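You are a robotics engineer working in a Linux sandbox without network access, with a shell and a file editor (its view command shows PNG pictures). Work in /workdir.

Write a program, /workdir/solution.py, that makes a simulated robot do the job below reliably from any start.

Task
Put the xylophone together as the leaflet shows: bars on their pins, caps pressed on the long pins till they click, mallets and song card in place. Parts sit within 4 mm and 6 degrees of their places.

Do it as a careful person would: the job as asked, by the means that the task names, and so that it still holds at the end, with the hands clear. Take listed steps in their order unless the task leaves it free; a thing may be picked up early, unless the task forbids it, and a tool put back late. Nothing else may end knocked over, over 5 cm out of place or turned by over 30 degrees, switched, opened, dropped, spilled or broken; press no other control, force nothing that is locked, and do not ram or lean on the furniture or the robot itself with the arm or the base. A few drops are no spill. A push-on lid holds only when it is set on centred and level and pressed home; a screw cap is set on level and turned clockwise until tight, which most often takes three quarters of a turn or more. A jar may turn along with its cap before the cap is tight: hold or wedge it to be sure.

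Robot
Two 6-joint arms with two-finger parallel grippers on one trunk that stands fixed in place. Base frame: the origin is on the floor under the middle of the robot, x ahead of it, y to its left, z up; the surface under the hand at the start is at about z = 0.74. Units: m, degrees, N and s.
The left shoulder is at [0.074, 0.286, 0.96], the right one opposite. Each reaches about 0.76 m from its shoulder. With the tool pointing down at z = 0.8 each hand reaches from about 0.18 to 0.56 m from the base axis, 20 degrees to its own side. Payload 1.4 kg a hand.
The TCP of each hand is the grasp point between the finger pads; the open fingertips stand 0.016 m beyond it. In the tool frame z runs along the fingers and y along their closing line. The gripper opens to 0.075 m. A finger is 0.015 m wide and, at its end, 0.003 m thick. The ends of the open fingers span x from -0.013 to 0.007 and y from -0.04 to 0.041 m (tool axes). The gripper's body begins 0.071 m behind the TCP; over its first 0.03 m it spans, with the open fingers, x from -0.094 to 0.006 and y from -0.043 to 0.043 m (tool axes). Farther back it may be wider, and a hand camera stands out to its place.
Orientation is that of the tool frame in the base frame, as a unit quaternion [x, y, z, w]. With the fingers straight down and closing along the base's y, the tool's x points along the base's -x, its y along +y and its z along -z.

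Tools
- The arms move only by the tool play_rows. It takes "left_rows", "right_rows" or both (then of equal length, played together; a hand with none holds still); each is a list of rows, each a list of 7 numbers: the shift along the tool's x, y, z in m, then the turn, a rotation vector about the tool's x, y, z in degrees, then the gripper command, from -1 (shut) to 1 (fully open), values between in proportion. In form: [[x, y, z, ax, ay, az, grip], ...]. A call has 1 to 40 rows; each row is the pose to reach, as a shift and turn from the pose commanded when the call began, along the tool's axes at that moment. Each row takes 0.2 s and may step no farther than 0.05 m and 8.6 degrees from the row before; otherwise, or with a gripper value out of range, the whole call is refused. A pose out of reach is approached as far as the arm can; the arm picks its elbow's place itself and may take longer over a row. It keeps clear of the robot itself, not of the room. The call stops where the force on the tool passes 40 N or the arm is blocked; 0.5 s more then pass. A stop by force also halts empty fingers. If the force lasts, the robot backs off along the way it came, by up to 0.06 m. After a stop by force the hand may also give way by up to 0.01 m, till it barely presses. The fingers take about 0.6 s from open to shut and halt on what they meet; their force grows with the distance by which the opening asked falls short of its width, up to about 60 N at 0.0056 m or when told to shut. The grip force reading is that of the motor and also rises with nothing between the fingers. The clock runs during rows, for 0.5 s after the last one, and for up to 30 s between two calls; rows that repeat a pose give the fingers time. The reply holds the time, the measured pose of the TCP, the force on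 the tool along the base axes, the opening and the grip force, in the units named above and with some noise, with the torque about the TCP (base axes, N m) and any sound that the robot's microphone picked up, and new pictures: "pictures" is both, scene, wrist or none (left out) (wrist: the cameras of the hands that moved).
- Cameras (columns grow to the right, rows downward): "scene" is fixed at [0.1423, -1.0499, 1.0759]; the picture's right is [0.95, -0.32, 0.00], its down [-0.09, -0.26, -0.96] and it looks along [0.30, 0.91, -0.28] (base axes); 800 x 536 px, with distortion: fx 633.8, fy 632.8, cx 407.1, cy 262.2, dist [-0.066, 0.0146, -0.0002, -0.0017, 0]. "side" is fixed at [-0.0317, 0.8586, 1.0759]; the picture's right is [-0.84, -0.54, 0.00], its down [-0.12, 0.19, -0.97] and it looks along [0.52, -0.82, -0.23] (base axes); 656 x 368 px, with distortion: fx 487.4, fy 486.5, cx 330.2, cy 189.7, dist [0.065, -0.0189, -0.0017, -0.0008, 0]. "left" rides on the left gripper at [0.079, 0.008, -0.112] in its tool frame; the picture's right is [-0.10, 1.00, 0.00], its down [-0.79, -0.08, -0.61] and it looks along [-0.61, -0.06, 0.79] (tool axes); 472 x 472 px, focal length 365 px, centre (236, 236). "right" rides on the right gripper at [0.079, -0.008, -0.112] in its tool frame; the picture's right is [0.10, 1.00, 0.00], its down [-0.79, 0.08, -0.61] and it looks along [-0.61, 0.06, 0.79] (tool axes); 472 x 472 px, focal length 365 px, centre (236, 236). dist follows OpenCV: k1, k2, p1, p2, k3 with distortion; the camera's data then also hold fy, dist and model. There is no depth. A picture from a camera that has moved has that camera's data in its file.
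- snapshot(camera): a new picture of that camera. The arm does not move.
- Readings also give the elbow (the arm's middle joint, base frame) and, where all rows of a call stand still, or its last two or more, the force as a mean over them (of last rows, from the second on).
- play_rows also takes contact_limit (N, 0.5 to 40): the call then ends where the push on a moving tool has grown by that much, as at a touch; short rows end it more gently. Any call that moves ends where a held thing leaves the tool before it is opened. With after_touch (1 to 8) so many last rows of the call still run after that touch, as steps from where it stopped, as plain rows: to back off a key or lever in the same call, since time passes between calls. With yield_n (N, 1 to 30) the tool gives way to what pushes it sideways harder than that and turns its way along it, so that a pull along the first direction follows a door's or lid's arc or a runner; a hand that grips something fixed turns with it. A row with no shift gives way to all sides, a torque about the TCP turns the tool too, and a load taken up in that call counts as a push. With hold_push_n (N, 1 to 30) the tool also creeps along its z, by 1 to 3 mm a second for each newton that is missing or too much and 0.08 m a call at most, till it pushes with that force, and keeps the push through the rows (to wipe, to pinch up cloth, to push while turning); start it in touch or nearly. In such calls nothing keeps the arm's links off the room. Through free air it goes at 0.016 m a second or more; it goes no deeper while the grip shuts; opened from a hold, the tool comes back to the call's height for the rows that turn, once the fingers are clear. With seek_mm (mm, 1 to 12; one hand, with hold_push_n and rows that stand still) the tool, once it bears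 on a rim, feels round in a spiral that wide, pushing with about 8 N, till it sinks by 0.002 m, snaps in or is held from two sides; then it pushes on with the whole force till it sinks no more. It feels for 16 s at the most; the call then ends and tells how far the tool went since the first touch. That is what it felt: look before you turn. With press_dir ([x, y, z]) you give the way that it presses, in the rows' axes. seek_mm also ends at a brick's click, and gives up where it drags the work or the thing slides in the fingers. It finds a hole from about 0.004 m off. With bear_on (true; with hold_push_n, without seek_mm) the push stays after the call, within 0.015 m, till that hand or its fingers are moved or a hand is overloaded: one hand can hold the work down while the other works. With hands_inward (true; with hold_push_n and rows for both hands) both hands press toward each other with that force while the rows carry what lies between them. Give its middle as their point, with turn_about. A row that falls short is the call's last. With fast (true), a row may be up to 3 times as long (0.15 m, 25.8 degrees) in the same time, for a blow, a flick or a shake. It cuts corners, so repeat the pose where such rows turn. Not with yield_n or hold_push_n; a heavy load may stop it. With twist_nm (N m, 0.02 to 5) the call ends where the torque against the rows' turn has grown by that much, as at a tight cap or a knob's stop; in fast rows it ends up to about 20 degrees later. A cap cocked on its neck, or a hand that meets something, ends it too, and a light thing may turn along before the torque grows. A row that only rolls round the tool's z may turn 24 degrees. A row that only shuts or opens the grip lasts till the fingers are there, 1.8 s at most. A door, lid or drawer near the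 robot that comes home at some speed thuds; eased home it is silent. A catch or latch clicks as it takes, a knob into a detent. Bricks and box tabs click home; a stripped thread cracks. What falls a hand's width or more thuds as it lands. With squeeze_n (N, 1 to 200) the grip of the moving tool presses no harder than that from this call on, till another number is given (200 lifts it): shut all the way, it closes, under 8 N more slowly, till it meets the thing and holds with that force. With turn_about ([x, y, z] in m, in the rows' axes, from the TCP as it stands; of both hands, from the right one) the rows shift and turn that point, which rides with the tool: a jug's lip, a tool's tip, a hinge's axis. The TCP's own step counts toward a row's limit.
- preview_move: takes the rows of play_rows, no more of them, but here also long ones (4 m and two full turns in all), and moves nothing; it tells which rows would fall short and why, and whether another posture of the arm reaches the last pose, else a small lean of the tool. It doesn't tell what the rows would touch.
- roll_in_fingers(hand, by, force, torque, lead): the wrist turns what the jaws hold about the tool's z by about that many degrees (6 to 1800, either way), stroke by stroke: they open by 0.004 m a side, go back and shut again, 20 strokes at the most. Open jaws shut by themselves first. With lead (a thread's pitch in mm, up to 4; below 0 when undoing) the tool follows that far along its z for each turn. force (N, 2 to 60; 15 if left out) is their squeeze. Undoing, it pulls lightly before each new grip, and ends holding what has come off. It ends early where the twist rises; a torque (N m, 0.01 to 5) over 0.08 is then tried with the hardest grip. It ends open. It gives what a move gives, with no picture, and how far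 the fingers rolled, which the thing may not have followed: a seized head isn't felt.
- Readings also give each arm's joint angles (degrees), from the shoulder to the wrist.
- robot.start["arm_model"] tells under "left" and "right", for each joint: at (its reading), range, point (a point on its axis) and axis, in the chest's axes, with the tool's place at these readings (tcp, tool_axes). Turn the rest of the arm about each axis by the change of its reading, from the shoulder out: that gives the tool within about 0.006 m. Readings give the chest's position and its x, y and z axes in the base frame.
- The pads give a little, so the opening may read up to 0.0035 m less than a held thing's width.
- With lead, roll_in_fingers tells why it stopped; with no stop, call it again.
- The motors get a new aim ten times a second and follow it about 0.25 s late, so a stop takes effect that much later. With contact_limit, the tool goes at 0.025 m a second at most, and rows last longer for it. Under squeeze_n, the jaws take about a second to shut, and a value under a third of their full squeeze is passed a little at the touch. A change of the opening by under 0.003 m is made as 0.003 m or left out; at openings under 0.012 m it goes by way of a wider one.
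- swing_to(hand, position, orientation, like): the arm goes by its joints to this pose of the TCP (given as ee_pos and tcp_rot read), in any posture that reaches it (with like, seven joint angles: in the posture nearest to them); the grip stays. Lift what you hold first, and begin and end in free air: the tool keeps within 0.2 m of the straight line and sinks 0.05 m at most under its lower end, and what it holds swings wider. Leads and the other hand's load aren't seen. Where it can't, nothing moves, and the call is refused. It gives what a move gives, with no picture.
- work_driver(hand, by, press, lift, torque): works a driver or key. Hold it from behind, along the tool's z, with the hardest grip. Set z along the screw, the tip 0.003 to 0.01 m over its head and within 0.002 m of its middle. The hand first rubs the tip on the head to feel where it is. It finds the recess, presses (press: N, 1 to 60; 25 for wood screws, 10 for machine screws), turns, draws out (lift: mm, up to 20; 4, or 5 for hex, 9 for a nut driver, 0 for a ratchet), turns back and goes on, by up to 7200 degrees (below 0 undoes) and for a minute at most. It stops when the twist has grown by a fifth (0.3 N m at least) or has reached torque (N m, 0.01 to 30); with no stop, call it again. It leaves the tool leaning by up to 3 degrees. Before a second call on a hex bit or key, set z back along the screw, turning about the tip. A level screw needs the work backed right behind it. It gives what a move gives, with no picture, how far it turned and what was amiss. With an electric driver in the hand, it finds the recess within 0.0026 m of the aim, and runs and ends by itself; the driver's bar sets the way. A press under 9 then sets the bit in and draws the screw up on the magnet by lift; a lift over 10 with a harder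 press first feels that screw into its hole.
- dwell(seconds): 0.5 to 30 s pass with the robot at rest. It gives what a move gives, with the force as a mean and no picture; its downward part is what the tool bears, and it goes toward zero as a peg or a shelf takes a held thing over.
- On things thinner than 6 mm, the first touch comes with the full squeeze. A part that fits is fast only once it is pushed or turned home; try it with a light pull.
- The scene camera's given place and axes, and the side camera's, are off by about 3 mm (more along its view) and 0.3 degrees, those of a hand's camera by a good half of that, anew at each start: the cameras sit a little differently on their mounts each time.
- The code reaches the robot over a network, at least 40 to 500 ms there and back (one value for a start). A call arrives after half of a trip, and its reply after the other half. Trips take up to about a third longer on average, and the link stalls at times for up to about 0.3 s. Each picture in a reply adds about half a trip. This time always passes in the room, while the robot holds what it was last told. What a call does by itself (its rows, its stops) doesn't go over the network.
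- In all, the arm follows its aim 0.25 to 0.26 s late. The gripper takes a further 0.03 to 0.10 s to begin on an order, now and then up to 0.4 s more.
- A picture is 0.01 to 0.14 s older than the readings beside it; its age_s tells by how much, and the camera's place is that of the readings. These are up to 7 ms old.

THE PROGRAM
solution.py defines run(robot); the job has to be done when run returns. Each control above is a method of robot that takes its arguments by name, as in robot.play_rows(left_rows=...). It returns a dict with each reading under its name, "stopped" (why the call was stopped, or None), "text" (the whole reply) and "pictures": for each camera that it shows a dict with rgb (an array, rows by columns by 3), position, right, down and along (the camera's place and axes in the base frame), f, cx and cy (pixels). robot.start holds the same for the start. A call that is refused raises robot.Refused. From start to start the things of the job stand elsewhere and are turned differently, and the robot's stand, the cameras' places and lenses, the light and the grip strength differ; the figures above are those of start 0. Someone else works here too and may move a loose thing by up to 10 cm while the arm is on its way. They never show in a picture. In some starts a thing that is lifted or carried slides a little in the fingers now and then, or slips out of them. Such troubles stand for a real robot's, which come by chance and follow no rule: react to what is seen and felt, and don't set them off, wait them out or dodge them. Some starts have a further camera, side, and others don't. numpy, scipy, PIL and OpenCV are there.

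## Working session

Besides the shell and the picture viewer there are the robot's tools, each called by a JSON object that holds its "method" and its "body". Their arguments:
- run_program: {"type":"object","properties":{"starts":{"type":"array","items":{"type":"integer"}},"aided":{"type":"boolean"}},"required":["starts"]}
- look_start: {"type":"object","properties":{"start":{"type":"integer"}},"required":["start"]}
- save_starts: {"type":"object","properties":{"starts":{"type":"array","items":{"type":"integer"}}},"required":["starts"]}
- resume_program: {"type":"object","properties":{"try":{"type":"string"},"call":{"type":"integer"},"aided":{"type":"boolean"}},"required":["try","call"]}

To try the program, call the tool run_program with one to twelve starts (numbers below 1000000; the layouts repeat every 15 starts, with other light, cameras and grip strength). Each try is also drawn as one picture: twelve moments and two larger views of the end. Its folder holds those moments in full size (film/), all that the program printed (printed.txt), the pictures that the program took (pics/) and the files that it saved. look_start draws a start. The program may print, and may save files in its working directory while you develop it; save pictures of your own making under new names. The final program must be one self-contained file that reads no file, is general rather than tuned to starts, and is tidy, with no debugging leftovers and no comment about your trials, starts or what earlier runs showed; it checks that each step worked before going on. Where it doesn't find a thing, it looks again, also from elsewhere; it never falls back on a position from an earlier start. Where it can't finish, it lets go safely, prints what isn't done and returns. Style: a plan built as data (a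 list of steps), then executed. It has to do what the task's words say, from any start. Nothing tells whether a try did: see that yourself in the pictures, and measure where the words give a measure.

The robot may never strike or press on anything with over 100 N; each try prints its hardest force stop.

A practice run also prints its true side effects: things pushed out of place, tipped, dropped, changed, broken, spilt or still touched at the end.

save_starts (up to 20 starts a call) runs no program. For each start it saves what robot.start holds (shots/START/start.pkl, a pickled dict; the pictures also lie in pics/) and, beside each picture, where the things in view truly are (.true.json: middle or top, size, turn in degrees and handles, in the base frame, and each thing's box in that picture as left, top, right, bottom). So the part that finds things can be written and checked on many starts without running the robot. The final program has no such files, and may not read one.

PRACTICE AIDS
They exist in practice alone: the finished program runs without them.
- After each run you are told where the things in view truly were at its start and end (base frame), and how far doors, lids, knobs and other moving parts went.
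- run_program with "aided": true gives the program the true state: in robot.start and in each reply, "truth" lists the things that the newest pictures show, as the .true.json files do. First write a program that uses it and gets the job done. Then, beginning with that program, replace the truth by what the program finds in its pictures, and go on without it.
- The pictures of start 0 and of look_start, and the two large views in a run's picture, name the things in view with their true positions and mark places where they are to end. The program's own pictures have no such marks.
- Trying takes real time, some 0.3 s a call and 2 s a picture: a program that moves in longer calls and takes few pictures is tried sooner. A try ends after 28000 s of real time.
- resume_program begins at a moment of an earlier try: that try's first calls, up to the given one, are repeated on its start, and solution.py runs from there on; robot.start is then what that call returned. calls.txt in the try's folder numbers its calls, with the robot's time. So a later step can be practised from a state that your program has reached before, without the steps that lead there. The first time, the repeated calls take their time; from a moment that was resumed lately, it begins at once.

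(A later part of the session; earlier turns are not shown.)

{"method": "run_program", "body": {"starts": [93,94,95,96,97,98,99,100,101,102,103,104]}}

```text
start 93: the program ran to its end; ended at 1577 s after 975 calls; force stops 0; side effects: none; picture: runs/021_start93/film.png
truly, at the start (base frame, m): xylophone frame middle [0.487, 0.22, 0.769], turned -5.0 degrees; xylophone bar middle [0.366, 0.594, 0.745], turned -81.0 degrees; xylophone bar middle [0.642, -0.169, 0.745], turned -77.0 degrees; xylophone bar middle [0.597, 0.415, 0.745], turned -113.0 degrees; xylophone bar middle [0.404, -0.143, 0.745], turned -75.0 degrees; xylophone bar middle [0.396, 0.45, 0.745], turned -158.0 degrees; xylophone bar middle [0.706, -0.097, 0.745], turned -76.0 degrees; xylophone bar middle [0.665, 0.542, 0.745], turned -144.0 degrees; xylophone bar middle [0.442, 0.008, 0.745], turned 135.0 degrees; xylophone mallet middle [0.626, -0.146, 0.755], turned 158.0 degrees; xylophone mallet middle [0.511, -0.114, 0.749], turned -65.0 degrees; song card middle [0.526, 0.532, 0.781], turned -8.0 degrees; pin cap middle [0.473, 0.398, 0.747], turned 125.0 degrees; pin cap middle [0.268, 0.405, 0.747], turned 134.0 degrees; pin cap middle [0.558, 0.6, 0.747], turned -165.0 degrees; pin cap middle [0.343, 0.669, 0.747], turned -37.0 degrees
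truly, at the end (base frame, m): xylophone frame middle [0.41, 0.201, 0.769], turned -5.0 degrees; xylophone bar middle [0.271, 0.227, 0.781], turned 175.0 degrees; xylophone bar middle [0.311, 0.225, 0.781], turned -5.0 degrees; xylophone bar middle [0.351, 0.222, 0.781], turned 175.0 degrees; xylophone bar middle [0.39, 0.217, 0.781], turned -5.0 degrees; xylophone bar middle [0.43, 0.214, 0.781], turned 175.0 degrees; xylophone bar middle [0.47, 0.212, 0.781], turned 175.0 degrees; xylophone bar middle [0.51, 0.208, 0.781], turned 175.0 degrees; xylophone bar middle [0.55, 0.205, 0.781], turned -5.0 degrees; xylophone mallet middle [0.488, 0.101, 0.77], turned -5.0 degrees; xylophone mallet middle [0.317, 0.116, 0.77], turned 175.0 degrees; song card middle [0.498, 0.299, 0.789], turned -5.0 degrees; pin cap middle [0.315, 0.264, 0.796], turned -1.0 degrees; pin cap middle [0.355, 0.259, 0.796], turned -66.0 degrees; pin cap middle [0.434, 0.248, 0.796], turned 86.0 degrees; pin cap middle [0.275, 0.269, 0.796], turned -30.0 degrees
The xylophone is put together.

start 94: the program ran to its end; ended at 1568 s after 853 calls; force stops 0; side effects: none; picture: runs/021_start94/film.png
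truly, at the start (base frame, m): xylophone frame middle [0.526, 0.247, 0.769], turned 180.0 degrees; xylophone bar middle [0.534, 0.519, 0.745], turned -95.0 degrees; xylophone bar middle [0.526, 0.024, 0.745], turned 45.0 degrees; xylophone bar middle [0.524, 0.414, 0.745], turned 94.0 degrees; xylophone bar middle [0.251, -0.15, 0.745], turned -64.0 degrees; xylophone bar middle [0.64, 0.459, 0.745], turned 91.0 degrees; xylophone bar middle [0.579, -0.151, 0.745], turned 94.0 degrees; xylophone bar middle [0.428, 0.643, 0.745], turned -173.0 degrees; xylophone bar middle [0.648, 0.013, 0.745], turned -24.0 degrees; xylophone mallet middle [0.443, -0.002, 0.748], turned 102.0 degrees; xylophone mallet middle [0.58, -0.196, 0.754], turned -31.0 degrees; song card middle [0.568, 0.678, 0.781], turned -4.0 degrees; pin cap middle [0.296, 0.512, 0.747], turned 81.0 degrees; pin cap middle [0.225, 0.39, 0.747], turned -36.0 degrees; pin cap middle [0.286, 0.37, 0.747], turned 49.0 degrees; pin cap middle [0.535, 0.578, 0.747], turned -159.0 degrees
truly, at the end (base frame, m): xylophone frame middle [0.454, 0.237, 0.769], turned 180.0 degrees; xylophone bar middle [0.593, 0.222, 0.781], turned 180.0 degrees; xylophone bar middle [0.553, 0.221, 0.781], turned 0.0 degrees; xylophone bar middle [0.513, 0.221, 0.781], turned 0.0 degrees; xylophone bar middle [0.474, 0.22, 0.781], turned 180.0 degrees; xylophone bar middle [0.433, 0.222, 0.781], turned 0.0 degrees; xylophone bar middle [0.393, 0.221, 0.781], turned 180.0 degrees; xylophone bar middle [0.353, 0.223, 0.781], turned 0.0 degrees; xylophone bar middle [0.313, 0.221, 0.781], turned 0.0 degrees; xylophone mallet middle [0.54, 0.329, 0.77], turned 0.0 degrees; xylophone mallet middle [0.369, 0.331, 0.77], turned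 180.0 degrees; song card middle [0.375, 0.132, 0.789], turned 0.0 degrees; pin cap middle [0.514, 0.183, 0.796], turned -57.0 degrees; pin cap middle [0.314, 0.194, 0.796], turned -158.0 degrees; pin cap middle [0.474, 0.185, 0.796], turned -147.0 degrees; pin cap middle [0.354, 0.192, 0.796], turned 78.0 degrees
The xylophone is put together.

start 95: the program ran to its end; ended at 1651 s after 937 calls; force stops 0; side effects: none; picture: runs/021_start95/film.png
truly, at the start (base frame, m): xylophone frame middle [0.523, 0.059, 0.769], turned -90.0 degrees; xylophone bar middle [0.433, 0.474, 0.745], turned 162.0 degrees; xylophone bar middle [0.516, -0.54, 0.745], turned 150.0 degrees; xylophone bar middle [0.497, 0.27, 0.745], turned -93.0 degrees; xylophone bar middle [0.328, -0.413, 0.745], turned 171.0 degrees; xylophone bar middle [0.583, 0.407, 0.745], turned 72.0 degrees; xylophone bar middle [0.652, -0.237, 0.745], turned 177.0 degrees; xylophone bar middle [0.577, 0.333, 0.745], turned -98.0 degrees; xylophone bar middle [0.478, -0.285, 0.745], turned 135.0 degrees; xylophone mallet middle [0.403, -0.435, 0.748], turned -106.0 degrees; xylophone mallet middle [0.675, -0.333, 0.748], turned -173.0 degrees; song card middle [0.571, 0.544, 0.781], turned -12.0 degrees; pin cap middle [0.634, 0.289, 0.747], turned 171.0 degrees; pin cap middle [0.373, 0.279, 0.747], turned -101.0 degrees; pin cap middle [0.312, 0.208, 0.747], turned 145.0 degrees; pin cap middle [0.411, 0.352, 0.747], turned -95.0 degrees
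truly, at the end (base frame, m): xylophone frame middle [0.372, 0.047, 0.769], turned -90.0 degrees; xylophone bar middle [0.386, 0.188, 0.781], turned 90.0 degrees; xylophone bar middle [0.387, 0.147, 0.781], turned 89.0 degrees; xylophone bar middle [0.386, 0.107, 0.781], turned -90.0 degrees; xylophone bar middle [0.386, 0.066, 0.781], turned -90.0 degrees; xylophone bar middle [0.387, 0.026, 0.781], turned 90.0 degrees; xylophone bar middle [0.387, -0.013, 0.781], turned -90.0 degrees; xylophone bar middle [0.386, -0.052, 0.781], turned -90.0 degrees; xylophone bar middle [0.386, -0.094, 0.781], turned 90.0 degrees; xylophone mallet middle [0.279, -0.038, 0.77], turned -90.0 degrees; xylophone mallet middle [0.28, 0.133, 0.77], turned 90.0 degrees; song card middle [0.48, -0.032, 0.789], turned -90.0 degrees; pin cap middle [0.418, -0.053, 0.796], turned 167.0 degrees; pin cap middle [0.427, 0.147, 0.796], turned -121.0 degrees; pin cap middle [0.429, 0.187, 0.796], turned 160.0 degrees; pin cap middle [0.426, 0.107, 0.796], turned -124.0 degrees
The xylophone is put together.

start 96: the program ran to its end; ended at 1661 s after 847 calls; force stops 0; side effects: none; picture: runs/021_start96/film.png
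truly, at the start (base frame, m): xylophone frame middle [0.548, 0.198, 0.769], turned -95.0 degrees; xylophone bar middle [0.65, 0.547, 0.745], turned 71.0 degrees; xylophone bar middle [0.403, -0.135, 0.745], turned -84.0 degrees; xylophone bar middle [0.593, 0.425, 0.745], turned -93.0 degrees; xylophone bar middle [0.387, -0.245, 0.745], turned -160.0 degrees; xylophone bar middle [0.269, 0.609, 0.745], turned 162.0 degrees; xylophone bar middle [0.661, -0.192, 0.745], turned -156.0 degrees; xylophone bar middle [0.5, 0.517, 0.745], turned -105.0 degrees; xylophone bar middle [0.578, -0.04, 0.745], turned -94.0 degrees; xylophone mallet middle [0.399, -0.084, 0.748], turned -168.0 degrees; xylophone mallet middle [0.605, -0.121, 0.748], turned 51.0 degrees; song card middle [0.624, 0.666, 0.781], turned 26.0 degrees; pin cap middle [0.372, 0.25, 0.747], turned -96.0 degrees; pin cap middle [0.335, 0.637, 0.747], turned -154.0 degrees; pin cap middle [0.287, 0.441, 0.747], turned 24.0 degrees; pin cap middle [0.28, 0.349, 0.747], turned -21.0 degrees
truly, at the end (base frame, m): xylophone frame middle [0.428, 0.217, 0.769], turned -93.0 degrees; xylophone bar middle [0.45, 0.356, 0.781], turned 86.0 degrees; xylophone bar middle [0.448, 0.315, 0.781], turned -93.0 degrees; xylophone bar middle [0.446, 0.276, 0.781], turned -93.0 degrees; xylophone bar middle [0.443, 0.237, 0.781], turned -93.0 degrees; xylophone bar middle [0.441, 0.197, 0.781], turned 87.0 degrees; xylophone bar middle [0.438, 0.157, 0.781], turned 87.0 degrees; xylophone bar middle [0.436, 0.117, 0.781], turned -93.0 degrees; xylophone bar middle [0.433, 0.075, 0.781], turned -94.0 degrees; xylophone mallet middle [0.329, 0.138, 0.77], turned -93.0 degrees; xylophone mallet middle [0.34, 0.306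, 0.77], turned 87.0 degrees; song card middle [0.531, 0.131, 0.789], turned -93.0 degrees; pin cap middle [0.485, 0.274, 0.796], turned -120.0 degrees; pin cap middle [0.493, 0.353, 0.796], turned 129.0 degrees; pin cap middle [0.489, 0.313, 0.796], turned -40.0 degrees; pin cap middle [0.48, 0.234, 0.796], turned -130.0 degrees
The xylophone is put together.

start 97: the program ran to its end; ended at 1792 s after 921 calls; force stops 0; side effects: none; picture: runs/021_start97/film.png
truly, at the start (base frame, m): xylophone frame middle [0.534, 0.081, 0.769], turned -91.0 degrees; xylophone bar middle [0.344, 0.34, 0.745], turned 81.0 degrees; xylophone bar middle [0.31, -0.354, 0.745], turned -2.0 degrees; xylophone bar middle [0.592, 0.297, 0.745], turned -86.0 degrees; xylophone bar middle [0.507, -0.177, 0.745], turned -52.0 degrees; xylophone bar middle [0.641, 0.644, 0.745], turned -106.0 degrees; xylophone bar middle [0.726, -0.443, 0.745], turned -121.0 degrees; xylophone bar middle [0.516, 0.42, 0.745], turned -107.0 degrees; xylophone bar middle [0.461, -0.264, 0.745], turned 90.0 degrees; xylophone mallet middle [0.487, -0.314, 0.748], turned 7.0 degrees; xylophone mallet middle [0.488, -0.215, 0.754], turned -143.0 degrees; song card middle [0.515, 0.539, 0.781], turned 21.0 degrees; pin cap middle [0.375, 0.217, 0.747], turned 120.0 degrees; pin cap middle [0.404, 0.514, 0.747], turned -123.0 degrees; pin cap middle [0.64, 0.562, 0.747], turned -136.0 degrees; pin cap middle [0.361, 0.453, 0.747], turned 41.0 degrees
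truly, at the end (base frame, m): xylophone frame middle [0.396, 0.084, 0.769], turned -90.0 degrees; xylophone bar middle [0.41, 0.224, 0.781], turned 90.0 degrees; xylophone bar middle [0.412, 0.185, 0.781], turned -90.0 degrees; xylophone bar middle [0.41, 0.143, 0.781], turned -90.0 degrees; xylophone bar middle [0.41, 0.103, 0.781], turned -90.0 degrees; xylophone bar middle [0.41, 0.065, 0.781], turned -89.0 degrees; xylophone bar middle [0.41, 0.023, 0.781], turned -90.0 degrees; xylophone bar middle [0.41, -0.015, 0.781], turned -90.0 degrees; xylophone bar middle [0.41, -0.057, 0.781], turned 90.0 degrees; xylophone mallet middle [0.303, 0.169, 0.77], turned 90.0 degrees; xylophone mallet middle [0.304, -0.003, 0.77], turned -90.0 degrees; song card middle [0.501, 0.005, 0.789], turned -90.0 degrees; pin cap middle [0.451, 0.184, 0.796], turned 120.0 degrees; pin cap middle [0.447, 0.104, 0.796], turned 162.0 degrees; pin cap middle [0.44, -0.056, 0.796], turned -163.0 degrees; pin cap middle [0.453, 0.224, 0.796], turned 0.0 degrees
The xylophone is put together.

start 98: the program ran to its end; ended at 1755 s after 920 calls; force stops 0; side effects: none; picture: runs/021_start98/film.png
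truly, at the start (base frame, m): xylophone frame middle [0.538, 0.09, 0.769], turned -88.0 degrees; xylophone bar middle [0.577, 0.395, 0.745], turned -64.0 degrees; xylophone bar middle [0.679, -0.271, 0.745], turned 88.0 degrees; xylophone bar middle [0.542, 0.309, 0.745], turned -86.0 degrees; xylophone bar middle [0.556, -0.167, 0.745], turned -86.0 degrees; xylophone bar middle [0.667, 0.472, 0.745], turned -89.0 degrees; xylophone bar middle [0.569, -0.221, 0.745], turned -94.0 degrees; xylophone bar middle [0.427, 0.451, 0.745], turned -17.0 degrees; xylophone bar middle [0.587, -0.12, 0.745], turned -93.0 degrees; xylophone mallet middle [0.456, -0.26, 0.754], turned -145.0 degrees; xylophone mallet middle [0.72, -0.212, 0.754], turned -133.0 degrees; song card middle [0.524, 0.559, 0.781], turned -10.0 degrees; pin cap middle [0.411, 0.304, 0.747], turned -148.0 degrees; pin cap middle [0.374, 0.471, 0.747], turned -16.0 degrees; pin cap middle [0.375, 0.373, 0.747], turned 121.0 degrees; pin cap middle [0.522, 0.466, 0.747], turned 104.0 degrees
truly, at the end (base frame, m): xylophone frame middle [0.38, 0.068, 0.769], turned -87.0 degrees; xylophone bar middle [0.387, 0.21, 0.781], turned -87.0 degrees; xylophone bar middle [0.389, 0.169, 0.781], turned 93.0 degrees; xylophone bar middle [0.391, 0.13, 0.781], turned -87.0 degrees; xylophone bar middle [0.393, 0.087, 0.781], turned -87.0 degrees; xylophone bar middle [0.395, 0.05, 0.781], turned -87.0 degrees; xylophone bar middle [0.397, 0.008, 0.781], turned -87.0 degrees; xylophone bar middle [0.399, -0.031, 0.781], turned -87.0 degrees; xylophone bar middle [0.401, -0.072, 0.781], turned -87.0 degrees; xylophone mallet middle [0.292, -0.022, 0.77], turned -87.0 degrees; xylophone mallet middle [0.283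, 0.15, 0.77], turned 92.0 degrees; song card middle [0.489, -0.007, 0.789], turned -87.0 degrees; pin cap middle [0.43, 0.13, 0.796], turned -162.0 degrees; pin cap middle [0.43, 0.211, 0.796], turned -59.0 degrees; pin cap middle [0.43, 0.17, 0.796], turned 94.0 degrees; pin cap middle [0.43, 0.09, 0.796], turned 59.0 degrees
The xylophone is put together.

start 99: the program ran to its end; ended at 1626 s after 958 calls; force stops 0; side effects: none; picture: runs/021_start99/film.png
truly, at the start (base frame, m): xylophone frame middle [0.542, 0.135, 0.769], turned -92.0 degrees; xylophone bar middle [0.313, 0.476, 0.745], turned 142.0 degrees; xylophone bar middle [0.71, -0.153, 0.745], turned -51.0 degrees; xylophone bar middle [0.543, 0.347, 0.745], turned -94.0 degrees; xylophone bar middle [0.319, 0.014, 0.745], turned 172.0 degrees; xylophone bar middle [0.737, 0.584, 0.745], turned -166.0 degrees; xylophone bar middle [0.537, -0.189, 0.745], turned 71.0 degrees; xylophone bar middle [0.514, 0.508, 0.745], turned 22.0 degrees; xylophone bar middle [0.568, -0.094, 0.745], turned -79.0 degrees; xylophone mallet middle [0.737, -0.133, 0.757], turned 22.0 degrees; xylophone mallet middle [0.504, -0.18, 0.757], turned -170.0 degrees; song card middle [0.538, 0.638, 0.781], turned -19.0 degrees; pin cap middle [0.378, 0.37, 0.747], turned -82.0 degrees; pin cap middle [0.509, 0.413, 0.747], turned -40.0 degrees; pin cap middle [0.67, 0.462, 0.747], turned 173.0 degrees; pin cap middle [0.299, 0.26, 0.747], turned 114.0 degrees
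truly, at the end (base frame, m): xylophone frame middle [0.45, 0.127, 0.769], turned -90.0 degrees; xylophone bar middle [0.464, 0.267, 0.781], turned 90.0 degrees; xylophone bar middle [0.466, 0.226, 0.781], turned 90.0 degrees; xylophone bar middle [0.464, 0.187, 0.781], turned -90.0 degrees; xylophone bar middle [0.464, 0.147, 0.781], turned 90.0 degrees; xylophone bar middle [0.464, 0.107, 0.781], turned 90.0 degrees; xylophone bar middle [0.464, 0.067, 0.781], turned 90.0 degrees; xylophone bar middle [0.465, 0.027, 0.781], turned 90.0 degrees; xylophone bar middle [0.463, -0.014, 0.781], turned -90.0 degrees; xylophone mallet middle [0.358, 0.213, 0.77], turned 90.0 degrees; xylophone mallet middle [0.356, 0.041, 0.77], turned -90.0 degrees; song card middle [0.558, 0.048, 0.789], turned -90.0 degrees; pin cap middle [0.503, 0.186, 0.796], turned -92.0 degrees; pin cap middle [0.505, 0.226, 0.796], turned -54.0 degrees; pin cap middle [0.495, 0.026, 0.796], turned 158.0 degrees; pin cap middle [0.501, 0.146, 0.796], turned 130.0 degrees
The xylophone is put together.

start 100: the program ran to its end; ended at 1550 s after 989 calls; force stops 0; side effects: none; picture: runs/021_start100/film.png
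truly, at the start (base frame, m): xylophone frame middle [0.524, 0.131, 0.769], turned -90.0 degrees; xylophone bar middle [0.645, 0.643, 0.745], turned -106.0 degrees; xylophone bar middle [0.636, -0.294, 0.745], turned -89.0 degrees; xylophone bar middle [0.766, 0.348, 0.745], turned -84.0 degrees; xylophone bar middle [0.376, -0.307, 0.745], turned -102.0 degrees; xylophone bar middle [0.493, 0.388, 0.745], turned 5.0 degrees; xylophone bar middle [0.367, -0.163, 0.745], turned 173.0 degrees; xylophone bar middle [0.264, 0.369, 0.745], turned 169.0 degrees; xylophone bar middle [0.542, -0.165, 0.745], turned -178.0 degrees; xylophone mallet middle [0.359, -0.147, 0.757], turned 170.0 degrees; xylophone mallet middle [0.548, -0.45, 0.748], turned -118.0 degrees; song card middle [0.632, 0.518, 0.781], turned 27.0 degrees; pin cap middle [0.369, -0.001, 0.747], turned -36.0 degrees; pin cap middle [0.441, 0.442, 0.747], turned -79.0 degrees; pin cap middle [0.376, 0.348, 0.747], turned -64.0 degrees; pin cap middle [0.562, 0.386, 0.747], turned 10.0 degrees
truly, at the end (base frame, m): xylophone frame middle [0.386, 0.099, 0.769], turned -90.0 degrees; xylophone bar middle [0.399, 0.238, 0.781], turned -90.0 degrees; xylophone bar middle [0.399, 0.199, 0.781], turned 90.0 degrees; xylophone bar middle [0.399, 0.158, 0.781], turned -90.0 degrees; xylophone bar middle [0.399, 0.118, 0.781], turned -90.0 degrees; xylophone bar middle [0.399, 0.079, 0.781], turned 90.0 degrees; xylophone bar middle [0.4, 0.038, 0.781], turned 90.0 degrees; xylophone bar middle [0.4, 0.0, 0.781], turned 90.0 degrees; xylophone bar middle [0.401, -0.042, 0.781], turned -90.0 degrees; xylophone mallet middle [0.294, 0.014, 0.77], turned -90.0 degrees; xylophone mallet middle [0.292, 0.182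, 0.77], turned 90.0 degrees; song card middle [0.49, 0.018, 0.789], turned -90.0 degrees; pin cap middle [0.437, 0.119, 0.796], turned 37.0 degrees; pin cap middle [0.442, 0.239, 0.796], turned -112.0 degrees; pin cap middle [0.441, 0.199, 0.796], turned -81.0 degrees; pin cap middle [0.439, 0.159, 0.796], turned -9.0 degrees
The xylophone is put together.

start 101: the program ran to its end; ended at 1962 s after 954 calls; force stops 0; side effects: none; picture: runs/021_start101/film.png
truly, at the start (base frame, m): xylophone frame middle [0.355, 0.045, 0.769], turned 1.0 degrees; xylophone bar middle [0.568, 0.395, 0.745], turned 73.0 degrees; xylophone bar middle [0.74, -0.332, 0.745], turned 14.0 degrees; xylophone bar middle [0.59, 0.197, 0.745], turned -5.0 degrees; xylophone bar middle [0.471, -0.232, 0.745], turned -83.0 degrees; xylophone bar middle [0.308, 0.307, 0.745], turned 72.0 degrees; xylophone bar middle [0.373, -0.16, 0.745], turned -53.0 degrees; xylophone bar middle [0.491, 0.62, 0.745], turned -19.0 degrees; xylophone bar middle [0.618, -0.156, 0.745], turned -81.0 degrees; xylophone mallet middle [0.491, -0.243, 0.757], turned 128.0 degrees; xylophone mallet middle [0.453, -0.486, 0.748], turned -32.0 degrees; song card middle [0.576, 0.497, 0.781], turned 6.0 degrees; pin cap middle [0.407, 0.274, 0.747], turned -32.0 degrees; pin cap middle [0.644, 0.155, 0.747], turned -86.0 degrees; pin cap middle [0.635, 0.307, 0.747], turned -60.0 degrees; pin cap middle [0.552, 0.291, 0.747], turned -7.0 degrees
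truly, at the end (base frame, m): xylophone frame middle [0.422, 0.092, 0.769], turned 2.0 degrees; xylophone bar middle [0.281, 0.103, 0.781], turned 2.0 degrees; xylophone bar middle [0.321, 0.102, 0.781], turned -178.0 degrees; xylophone bar middle [0.361, 0.106, 0.781], turned 2.0 degrees; xylophone bar middle [0.401, 0.105, 0.781], turned 2.0 degrees; xylophone bar middle [0.441, 0.108, 0.781], turned 2.0 degrees; xylophone bar middle [0.481, 0.109, 0.781], turned 2.0 degrees; xylophone bar middle [0.52, 0.111, 0.781], turned -178.0 degrees; xylophone bar middle [0.561, 0.113, 0.781], turned 2.0 degrees; xylophone mallet middle [0.34, -0.005, 0.77], turned -178.0 degrees; xylophone mallet middle [0.51, 0.002, 0.77], turned 2.0 degrees; song card middle [0.498, 0.201, 0.789], turned 2.0 degrees; pin cap middle [0.28, 0.144, 0.796], turned -104.0 degrees; pin cap middle [0.521, 0.14, 0.796], turned -160.0 degrees; pin cap middle [0.44, 0.141, 0.796], turned -149.0 degrees; pin cap middle [0.36, 0.143, 0.796], turned -100.0 degrees
The xylophone is put together.

start 102: the program ran to its end; ended at 1854 s after 934 calls; force stops 0; side effects: none; picture: runs/021_start102/film.png
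truly, at the start (base frame, m): xylophone frame middle [0.547, 0.148, 0.769], turned -91.0 degrees; xylophone bar middle [0.57, 0.471, 0.745], turned -90.0 degrees; xylophone bar middle [0.574, -0.232, 0.745], turned -85.0 degrees; xylophone bar middle [0.579, 0.369, 0.745], turned -88.0 degrees; xylophone bar middle [0.501, -0.181, 0.745], turned -85.0 degrees; xylophone bar middle [0.351, 0.522, 0.745], turned -2.0 degrees; xylophone bar middle [0.564, -0.458, 0.745], turned -159.0 degrees; xylophone bar middle [0.537, 0.423, 0.745], turned -96.0 degrees; xylophone bar middle [0.518, -0.106, 0.745], turned 120.0 degrees; xylophone mallet middle [0.372, -0.11, 0.748], turned 166.0 degrees; xylophone mallet middle [0.643, -0.181, 0.753], turned -91.0 degrees; song card middle [0.549, 0.55, 0.781], turned 4.0 degrees; pin cap middle [0.35, 0.225, 0.747], turned 47.0 degrees; pin cap middle [0.302, 0.374, 0.747], turned 136.0 degrees; pin cap middle [0.348, 0.268, 0.747], turned -68.0 degrees; pin cap middle [0.429, 0.368, 0.747], turned -82.0 degrees
truly, at the end (base frame, m): xylophone frame middle [0.387, 0.121, 0.769], turned -91.0 degrees; xylophone bar middle [0.403, 0.26, 0.781], turned -91.0 degrees; xylophone bar middle [0.403, 0.22, 0.781], turned -91.0 degrees; xylophone bar middle [0.402, 0.18, 0.781], turned -91.0 degrees; xylophone bar middle [0.401, 0.14, 0.781], turned 89.0 degrees; xylophone bar middle [0.4, 0.101, 0.781], turned -91.0 degrees; xylophone bar middle [0.399, 0.06, 0.781], turned -91.0 degrees; xylophone bar middle [0.399, 0.021, 0.781], turned -91.0 degrees; xylophone bar middle [0.398, -0.02, 0.781], turned 89.0 degrees; xylophone mallet middle [0.292, 0.037, 0.77], turned -91.0 degrees; xylophone mallet middle [0.294, 0.207, 0.77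], turned 89.0 degrees; song card middle [0.49, 0.04, 0.789], turned -92.0 degrees; pin cap middle [0.446, 0.26, 0.796], turned 47.0 degrees; pin cap middle [0.438, 0.14, 0.796], turned 91.0 degrees; pin cap middle [0.443, 0.22, 0.796], turned -86.0 degrees; pin cap middle [0.441, 0.18, 0.796], turned -119.0 degrees
The xylophone is put together.

start 103: the program ran to its end; ended at 1953 s after 1029 calls; force stops 0; side effects: none; picture: runs/021_start103/film.png
truly, at the start (base frame, m): xylophone frame middle [0.543, -0.004, 0.769], turned -87.0 degrees; xylophone bar middle [0.561, 0.33, 0.745], turned -87.0 degrees; xylophone bar middle [0.35, -0.347, 0.745], turned -106.0 degrees; xylophone bar middle [0.566, 0.223, 0.745], turned -84.0 degrees; xylophone bar middle [0.534, -0.273, 0.745], turned 101.0 degrees; xylophone bar middle [0.493, 0.403, 0.745], turned -93.0 degrees; xylophone bar middle [0.57, -0.324, 0.745], turned -92.0 degrees; xylophone bar middle [0.533, 0.28, 0.745], turned -89.0 degrees; xylophone bar middle [0.349, -0.488, 0.745], turned -147.0 degrees; xylophone mallet middle [0.38, -0.305, 0.754], turned -131.0 degrees; xylophone mallet middle [0.603, -0.28, 0.756], turned -25.0 degrees; song card middle [0.438, 0.465, 0.781], turned -3.0 degrees; pin cap middle [0.544, 0.448, 0.747], turned 160.0 degrees; pin cap middle [0.595, 0.422, 0.747], turned 99.0 degrees; pin cap middle [0.316, 0.09, 0.747], turned 89.0 degrees; pin cap middle [0.311, 0.17, 0.747], turned -97.0 degrees
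truly, at the end (base frame, m): xylophone frame middle [0.376, 0.009, 0.769], turned -86.0 degrees; xylophone bar middle [0.38, 0.15, 0.781], turned -86.0 degrees; xylophone bar middle [0.384, 0.11, 0.781], turned -86.0 degrees; xylophone bar middle [0.386, 0.071, 0.781], turned -86.0 degrees; xylophone bar middle [0.389, 0.029, 0.781], turned 94.0 degrees; xylophone bar middle [0.391, -0.009, 0.781], turned -86.0 degrees; xylophone bar middle [0.394, -0.051, 0.781], turned -86.0 degrees; xylophone bar middle [0.398, -0.089, 0.781], turned -86.0 degrees; xylophone bar middle [0.4, -0.131, 0.781], turned -86.0 degrees; xylophone mallet middle [0.277, 0.088, 0.77], turned 94.0 degrees; xylophone mallet middle [0.29, -0.083, 0.77], turned -86.0 degrees; song card middle [0.486, -0.062, 0.789], turned -86.0 degrees; pin cap middle [0.425, 0.072, 0.796], turned 152.0 degrees; pin cap middle [0.429, -0.128, 0.796], turned 54.0 degrees; pin cap middle [0.423, 0.152, 0.796], turned 124.0 degrees; pin cap middle [0.424, 0.112, 0.796], turned -81.0 degrees
The xylophone is put together.

start 104: the program ran to its end; ended at 1338 s after 858 calls; force stops 0; side effects: none; picture: runs/021_start104/film.png
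truly, at the start (base frame, m): xylophone frame middle [0.53, 0.0, 0.769], turned -90.0 degrees; xylophone bar middle [0.497, 0.55, 0.745], turned -90.0 degrees; xylophone bar middle [0.594, -0.576, 0.745], turned -65.0 degrees; xylophone bar middle [0.579, 0.245, 0.745], turned -81.0 degrees; xylophone bar middle [0.659, -0.348, 0.745], turned 45.0 degrees; xylophone bar middle [0.588, 0.341, 0.745], turned 51.0 degrees; xylophone bar middle [0.508, -0.32, 0.745], turned -62.0 degrees; xylophone bar middle [0.444, 0.258, 0.745], turned -45.0 degrees; xylophone bar middle [0.32, -0.182, 0.745], turned -116.0 degrees; xylophone mallet middle [0.388, -0.333, 0.748], turned 154.0 degrees; xylophone mallet middle [0.553, -0.565, 0.748], turned -152.0 degrees; song card middle [0.487, 0.449, 0.781], turned 8.0 degrees; pin cap middle [0.28, 0.363, 0.747], turned -102.0 degrees; pin cap middle [0.421, 0.373, 0.747], turned -121.0 degrees; pin cap middle [0.284, 0.095, 0.747], turned -163.0 degrees; pin cap middle [0.722, 0.362, 0.747], turned 138.0 degrees
truly, at the end (base frame, m): xylophone frame middle [0.36, 0.009, 0.769], turned -89.0 degrees; xylophone bar middle [0.371, 0.15, 0.781], turned -88.0 degrees; xylophone bar middle [0.372, 0.108, 0.781], turned -89.0 degrees; xylophone bar middle [0.373, 0.07, 0.781], turned -88.0 degrees; xylophone bar middle [0.374, 0.028, 0.781], turned 91.0 degrees; xylophone bar middle [0.375, -0.01, 0.781], turned 92.0 degrees; xylophone bar middle [0.376, -0.051, 0.781], turned -88.0 degrees; xylophone bar middle [0.376, -0.09, 0.781], turned -88.0 degrees; xylophone bar middle [0.378, -0.131, 0.781], turned -88.0 degrees; xylophone mallet middle [0.27, -0.08, 0.77], turned -88.0 degrees; xylophone mallet middle [0.264, 0.093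, 0.77], turned 91.0 degrees; song card middle [0.467, -0.068, 0.789], turned -89.0 degrees; pin cap middle [0.412, 0.07, 0.796], turned -163.0 degrees; pin cap middle [0.414, 0.15, 0.796], turned -133.0 degrees; pin cap middle [0.413, 0.11, 0.796], turned -130.0 degrees; pin cap middle [0.408, -0.09, 0.796], turned 125.0 degrees
The xylophone is put together.
```

```bash
cd /workdir; cat tmp/tc.py; python3 tmp/tc.py <<'E'
93 410 201 -5 488 101 317 116 498 299
94 454 237 180 540 329 369 331 375 132
95 372 47 -90 279 -38 280 133 480 -32
96 428 217 -93 329 138 340 306 531 131
97 396 84 -90 303 169 304 -3 501 5
98 380 68 -87 292 -22 283 150 489 -7
99 450 127 -90 358 213 356 41 558 48
100 386 99 -90 294 14 292 182 490 18
101 422 92 2 340 -5 510 2 498 201
102 387 121 -91 292 37 294 207 490 40
103 376 9 -86 277 88 290 -83 486 -62
104 360 9 -89 270 -80 264 93 467 -68
E
for r in runs/021_*; do grep -E 'SETBACK|EVENT|SLID|MISS|CRASH|flat' $r/notes.txt | sed "s/^/${r##*start} /" | tr -s ' ' | cut -c1-130; done
```

```text
# usage: lines of "start  fx fy  redx redy pinkx pinky yaw  m1x m1y m2x m2y cx cy" in mm
import sys,numpy as np
for l in sys.stdin:
    v=np.array(l.split(),float)
    if not len(v): continue
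    f=v[1:3]; a=np.radians(v[3]); R=np.array([[np.cos(a),-np.sin(a)],[np.sin(a),np.cos(a)]]); P=(v[4:].reshape(-1,2)-f)@R
    print(int(v[0]),'mallets out/side',[(round(abs(p[0])-86,1),round(p[1]+93.7,1)) for p in P[:2]],'card',(P[2]-(80.5,105.3)).round(1))
93 mallets out/side [(np.float64(0.4), np.float64(0.9)), (np.float64(-0.8), np.float64(0.9))] card [-1.4 -0. ]
94 mallets out/side [(np.float64(-0.0), np.float64(1.7)), (np.float64(-1.0), np.float64(-0.3))] card [-1.5 -0.3]
95 mallets out/side [(np.float64(-1.0), np.float64(0.7)), (np.float64(0.0), np.float64(1.7))] card [-1.5  2.7]
96 mallets out/side [(np.float64(-1.9), np.float64(-1.0)), (np.float64(-1.7), np.float64(1.2))] card [-0.   2.1]
97 mallets out/side [(np.float64(-1.0), np.float64(0.7)), (np.float64(1.0), np.float64(1.7))] card [-1.5 -0.3]
98 mallets out/side [(np.float64(-0.7), np.float64(1.1)), (np.float64(1.0), np.float64(1.1))] card [ 0.1 -0.4]
99 mallets out/side [(np.float64(0.0), np.float64(1.7)), (np.float64(0.0), np.float64(-0.3))] card [-1.5  2.7]
100 mallets out/side [(np.float64(-1.0), np.float64(1.7)), (np.float64(-3.0), np.float64(-0.3))] card [ 0.5 -1.3]
101 mallets out/side [(np.float64(-0.7), np.float64(-0.4)), (np.float64(-1.2), np.float64(0.7))] card [-0.7  1. ]
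102 mallets out/side [(np.float64(-0.4), np.float64(0.2)), (np.float64(-1.6), np.float64(-0.8))] card [-1.3 -0.9]
103 mallets out/side [(np.float64(-0.3), np.float64(0.5)), (np.float64(-0.2), np.float64(1.5))] card [-2.  -0.5]
104 mallets out/side [(np.float64(1.4), np.float64(2.2)), (np.float64(-0.3), np.float64(-0.8))] card [-1.6  0.3]
100 791 SETBACK lay the first mallet in its cradles the mallet 1 is not where it was
100 959 SETBACK see that the second mallet still lies right the mallet 2 does not lie right in its seat
102 238 SETBACK put the orange bar on its pins the orange bar is not where it was
102 345 EVENT stopped in row 10 (left hand): the held thing left the tool; the commanded pose is now the measured one None
102 345 SETBACK put the green bar on its pins the left arm was stopped: stopped in row 10 (left hand): the held thing left the too
102 360 flat True 40
102 370 EVENT stopped in row 7 (left hand): the held thing left the tool; the commanded pose is now the measured one None
102 370 SETBACK put the green bar on its pins the left arm was stopped: stopped in row 7 (left hand): the held thing left the tool
102 384 flat True 40
102 451 SLID blue bar
102 840 SETBACK lay the second mallet in its cradles the mallet 2 does not lie right in its seat
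103 157 SETBACK bring the frame within reach the left arm finds no free path
103 157 SETBACK bring the frame within reach the left arm finds no free path
103 157 SETBACK bring the frame within reach the left arm finds no free path
103 724 MISS cap 3 9
103 746 MISS cap 3 9
103 765 MISS cap 3 9
103 922 MISS song card 14
103 954 SETBACK see that the second mallet still lies right the mallet 2 does not lie right in its seat
103 990 SETBACK see that the second mallet still lies right the mallet 2 does not lie right in its seat
93 889 SETBACK lay the second mallet in its cradles the mallet 2 does not lie right in its seat
94 293 SETBACK put the blue bar on its pins the mallet 1 lies a little aside
94 313 SETBACK put the blue bar on its pins the blue bar lies a little aside
94 390 SETBACK put the pink bar on its pins the pink bar lies a little aside
95 797 SETBACK lay the second mallet in its cradles the mallet 1 does not lie right in its seat
95 829 SETBACK lay the second mallet in its cradles the mallet 1 does not lie right in its seat
97 616 SETBACK press a cap on the teal bar's long pin the cap 8 does not click
97 842 SETBACK lay the second mallet in its cradles the mallet 2 does not lie right in its seat
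98 177 SETBACK put the orange bar on its pins the mallet 2 lies a little aside
98 199 SETBACK put the orange bar on its pins the orange bar is not where it was
98 655 SETBACK press a cap on the pink bar's long pin the cap 3 lies a little aside
98 738 SETBACK lay the second mallet in its cradles the mallet 2 is not where it was
98 800 SETBACK lay the second mallet in its cradles the mallet 2 does not lie right in its seat
98 888 SETBACK see that the second mallet still lies right the mallet 2 does not lie right in its seat
```

```bash
cd /workdir; ls runs/021_start93 | grep -v state_ | tr '\n' ' '; grep -h OFFSET runs/021_*/notes.txt | grep -v ' bar' | tr -s ' ' | sed 's/.*OFFSET//' | awk '{print}' | sort | awk '{printf "%s |", $0} END{print ""}' | cut -c1-3000
```

```text
calls.txt film film.png log.pkl.gz notes.txt pics printed.txt solution.py  mallet 1 [ 0.1 -0.9 -0.1 -0. -0.3 -0.1] | mallet 1 [ 0.2 -0.4 -0. -0. 0.3 0.1] | mallet 1 [ 0.2 -0.7 -0.7 -0. -0.2 0. ] | mallet 1 [ 0.2 0.6 0.3 -0. 0.2 -0.2] | mallet 1 [ 0.2 0.7 1.2 0. -0.7 0. ] | mallet 1 [ 0.3 -0. 0.3 -0. -0. -0.2] | mallet 1 [ 0.3 -0.1 -0.4 0. 0.1 0.1] | mallet 1 [ 0.5 0.1 -0.3 -0. -0. 0.2] | mallet 1 [ 0.5 0.8 -0.2 0. 0.1 0.1] | mallet 1 [ 0.6 -0.2 -0.4 -0. -0.4 0.2] | mallet 1 [ 0.6 -0.2 0.5 -0. 0.3 0.1] | mallet 1 [ 0.7 -0. -0.7 -0. -0.1 0.1] | mallet 1 [ 0.8 -0.3 -0.8 0. -0.4 0.2] | mallet 1 [ 1.2 0.9 -0.2 0. -0.3 0.1] | mallet 1 [ 1.3 0.9 -0.6 0. -0.4 0.1] | mallet 1 [ 1.4 1. -0.7 -0. -0. 0. ] | mallet 1 [ 2.1 0.7 -0.3 0. 0. 0.1] | mallet 1 [ 4.1 0.5 -0.5 -0. -0.5 -0.2] | mallet 1 [-0. -0.2 0.6 0. 0. -0.1] | mallet 1 [-0. 0.3 0.2 0. -0.4 -0. ] | mallet 1 [-0. 0.9 -0.4 0. -0.2 0.1] | mallet 1 [-0.3 -0.3 0.1 0. -0.1 0.1] | mallet 1 [-0.3 0.3 0.1 0. -0.1 -0.1] | mallet 1 [-0.5 1. -0.6 0. -0.3 0. ] | mallet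 1 [0.1 0.5 0.4 0. 0.2 0. ] | mallet 1 [0.5 0.5 0.7 0. 0. 0.3] | mallet 2 [ 0.2 -0.1 -0.9 0. 0.2 0.1] | mallet 2 [ 0.4 -0.6 0.4 -0. -0.1 0.1] | mallet 2 [ 0.5 -0.1 -1.3 0. 0.2 0.3] | mallet 2 [ 0.6 -0.5 0.2 -0. -0.2 -0.3] | mallet 2 [ 0.6 -0.8 -0.1 -0. -0.3 -0. ] | mallet 2 [ 0.6 0.4 -0.4 0. -0.2 -0.4] | mallet 2 [ 0.9 -0.8 0.3 0. -0.2 0.1] | mallet 2 [ 0.9 0.8 0.4 0. -0.5 0.2] | mallet 2 [ 1. 0.3 -0. -0. -0.6 -0.1] | mallet 2 [ 1. 0.5 -1.1 0. 0. -0.1] | mallet 2 [ 1.1 -0.4 0.3 -0. -0. -0.3] | mallet 2 [ 1.1 -0.4 0.6 -0. 0.2 -0.4] | mallet 2 [ 1.2 -0.1 0.4 0. 0.1 -0.3] | mallet 2 [ 1.6 -0.4 -0.5 -0. 0.2 0.1] | mallet 2 [ 1.7 0.1 -0.4 0. 0.1 0.3] | mallet 2 [ 2.1 -0.7 1.2 -0. 1. -0.3] | mallet 2 [ 2.2 -0.1 0.4 -0. 0.6 -0.4] | mallet 2 [ 2.5 -0.2 0.6 0. 0.2 0.3] | mallet 2 [ 2.6 -0.6 -0.8 -0. -0.1 0.1] | mallet 2 [ 2.6 -0.7 0.6 -0. 0. 0.1] | mallet 2 [ 2.9 0.1 -0.6 -0. -0.2 -0. ] | mallet 2 [ 3.3 0.4 1.2 0. -0.1 0.4] | mallet 2 [-0. -1.1 -0. -0. 0.2 -0.4] | mallet 2 [-0.2 0.1 -0.4 0. -0.1 -0.1] | mallet 2 [-0.3 0.1 -0.8 -0. -0.3 0.2] | mallet 2 [-0.3 0.4 0.5 0. -0.5 -0. ] | mallet 2 [-0.5 0.1 0.5 0. -0.2 -0.1] | mallet 2 [-0.6 -0.5 1.3 0. 0.4 0.4] | mallet 2 [-0.7 0.4 1.1 0. 1. -0.1] | mallet 2 [-0.8 0.2 0.3 -0. -0.4 0.2] | mallet 2 [-1.5 -0.2 0.2 0. -0.5 0. ] | mallet 2 [-2.7 -0.8 0.6 -0. -0.3 0.1] | song card [ 0.4 0. 0.8 -0. 1. 0.1] | song card [ 0.5 -0.3 -0.1 0. -0.3 -0. ] | song card [ 0.6 -0.1 -0.2 -0.1 -0.9 -0.6] | song card [ 1.6 0.1 -0.8 0.1 -0.4 -0.2] | song card [-0.1 0. 0.1 -5.3 -0.7 0.1] | song card [-0.1 0.2 1. 1.2 -0.1 -0.3] | song card [-0.3 -0. 1.5 -3.6 -0.8 -0.2] | song card [-1. -0.2 0.4 0.6 -0.2 -0.1] | song card [-1. 0. 0.2 -1.7 -0. -0.1] | song card [-1.5 -0.3 -0.2 -5.6 -0.3 0.2] | song card [-1.5 0.1 0.2 -0.2 0.2 0. ] | song card [-1.6 -0.3 0.2 1. -0.1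 -0.2] |
```

```bash
cd /workdir/dev; wc -l *.py; cat build.sh; grep -n "note(\|# dev" [a-h]_*.py
```

```text
   175 a_base.py
   208 b_things.py
   463 c_vision.py
   216 d_scene.py
   159 e_arm.py
    41 exp1.py
    11 exp10.py
    13 exp11.py
    18 exp12.py
    46 exp2.py
    39 exp3.py
    42 exp4.py
    29 exp5.py
    15 exp6.py
    22 exp7.py
    25 exp8.py
     3 exp9.py
    27 expc.py
   425 f_plan.py
   103 fit0.py
   527 g_skills.py
    42 h_run.py
    53 kin.py
  2241 lib.py
   152 u.py
    26 y_note.py
    32 z_log.py
  5153 total
#!/bin/sh
# usage: build.sh [extra files] ; lib.py = library + note()
cd /workdir/dev; cat $(ls [a-h]_*.py) y_note.py > lib.py; cat lib.py "$@" > ../solution.py
c_vision.py:251:    fit.debug = (points, target, normal, coloured, miss, swell)  # dev
c_vision.py:252:    fit.by_colour, fit.fine = by_colour, (int((np.abs(miss[coloured == 0]) < 1.3).sum()), int((expected[:, 7] == 0).sum()))  # dev
d_scene.py:143:        thing.score = [round(s) for s, _ in found]  # dev
d_scene.py:157:            note('flat', thing.lost, round(best))
d_scene.py:162:                    note('askew', floor, round(score, 2), mm(T), round(support(T, fits)), [fs(f) for f in fits])
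d_scene.py:193:        self.fits = fits  # dev
e_arm.py:152:        if attempt > 3: note('poise', attempt, round(miss * 1e3, 2), round(turn, 2), lack.round(2), bias.round(2))
g_skills.py:24:mm = lambda T: (vector6(T) * [1e3, 1e3, 1e3, 57.3, 57.3, 57.3]).round(1)  # dev
g_skills.py:25:fs = lambda f: f and f'{f.seen}/{f.share:.2f}{"" if f.by_colour else "c"}({f.fine[0]}/{f.fine[1]})'  # dev
g_skills.py:89:                    note('found', thing.name, mm(thing.T), thing.score)
g_skills.py:94:        note('found by sweep' if not thing.lost else 'NOT FOUND', thing.name, thing.T is not None and mm(thing.T), thing.score)
g_skills.py:106:        note('sight', thing.name, fs(fit), fit and mm(inv(thing.T) @ fit.T))
g_skills.py:138:        note('held', thing.name, *[x for f in (firm, slid) for x in (fs(f), f and mm(pose(p=-PAD) @ inv(tool) @ f.T @ inv(arm.first_hold) @ pose(p=PAD)))])
g_skills.py:145:            note('SLID', thing.name)
g_skills.py:154:        note('base', fs(fit), fit and mm(inv(T) @ fit.T))
g_skills.py:173:                note('SEATED', thing.name, fs(fits[-1]), fits[-1] and mm(inv(thing.T) @ fits[-1].T))
g_skills.py:175:        if fits: note('OFFSET', thing.name, mm(inv(thing.T) @ fuse(thing.T, spread, fits, thing.T)))  # dev
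g_skills.py:206:        note('GRASP', thing.name, arm.hand, thing.T[:3, 3], 'tilt', round(np.degrees(np.arccos(-move.poses[0][2, 2]))), 'cost', round(move.cost, 1), 'to', move.goal[:3, 3])
g_skills.py:218:        note('shut', arm.opening, mm(inv(goal) @ arm.T))
g_skills.py:247:        note('PUT', thing.name, mm(inv(goal) @ arm.T @ arm.hold))
g_skills.py:268:            note('line', round(miss * 1e3, 2), round(turn, 2), round(lack[1], 2))
g_skills.py:283:            note('TRY', arm.held.name, force, mm(inv(T) @ arm.T @ arm.hold))
g_skills.py:304:            note('lowered', free, (along, across), mm(inv(F @ seat) @ arm.T @ arm.hold))
g_skills.py:310:            note('MISS', thing.name, round(entry * 1e3)); arm.look()  # dev
g_skills.py:320:                    note('press', force, arm.heard, mm(inv(T) @ arm.T @ arm.hold))
g_skills.py:329:            note('even', mm(inv(T) @ arm.T @ arm.hold))
g_skills.py:351:        note('STROKE', thing.name, arm.hand, 'hook' if stroke.hooked else 'press', thing.T[:3, 3], round(yaw_of(thing.T)), '->', stroke.path[-1][:3, 3], round(yaw_of(stroke.path[-1])))
g_skills.py:365:        note('down', mm(inv(poses[0]) @ arm.T), (apply(arm.T, lowest_tip(poses[0, :3, :3])) - apply(poses[0], lowest_tip(poses[0, :3, :3]))) * 1e3); arm.look()  # dev
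g_skills.py:370:            note('drag', (apply(arm.T, lowest_tip(T[:3, :3])) - apply(T, lowest_tip(T[:3, :3]))) * 1e3)
g_skills.py:386:            note('towed', pull, mm(inv(move.goal) @ arm.T @ arm.hold))
g_skills.py:395:        note('frame now', mm(inv(move.goal) @ frame.T))
g_skills.py:419:                note('LET GO', thing.name, (arm.T @ arm.hold)[:3, 3], arm.opening)
g_skills.py:482:        note('missing', [t.name for t in scene.things if t.lost])
g_skills.py:488:        note('HOME', frame.T[:3, 3], round(yaw_of(frame.T)), path[-1][:3, 3])
h_run.py:28:            note('SETBACK', words, setback)
h_run.py:36:        save_state(worker, steps[0][0])  # dev
h_run.py:38:    save_state(worker, 'end')  # dev
```

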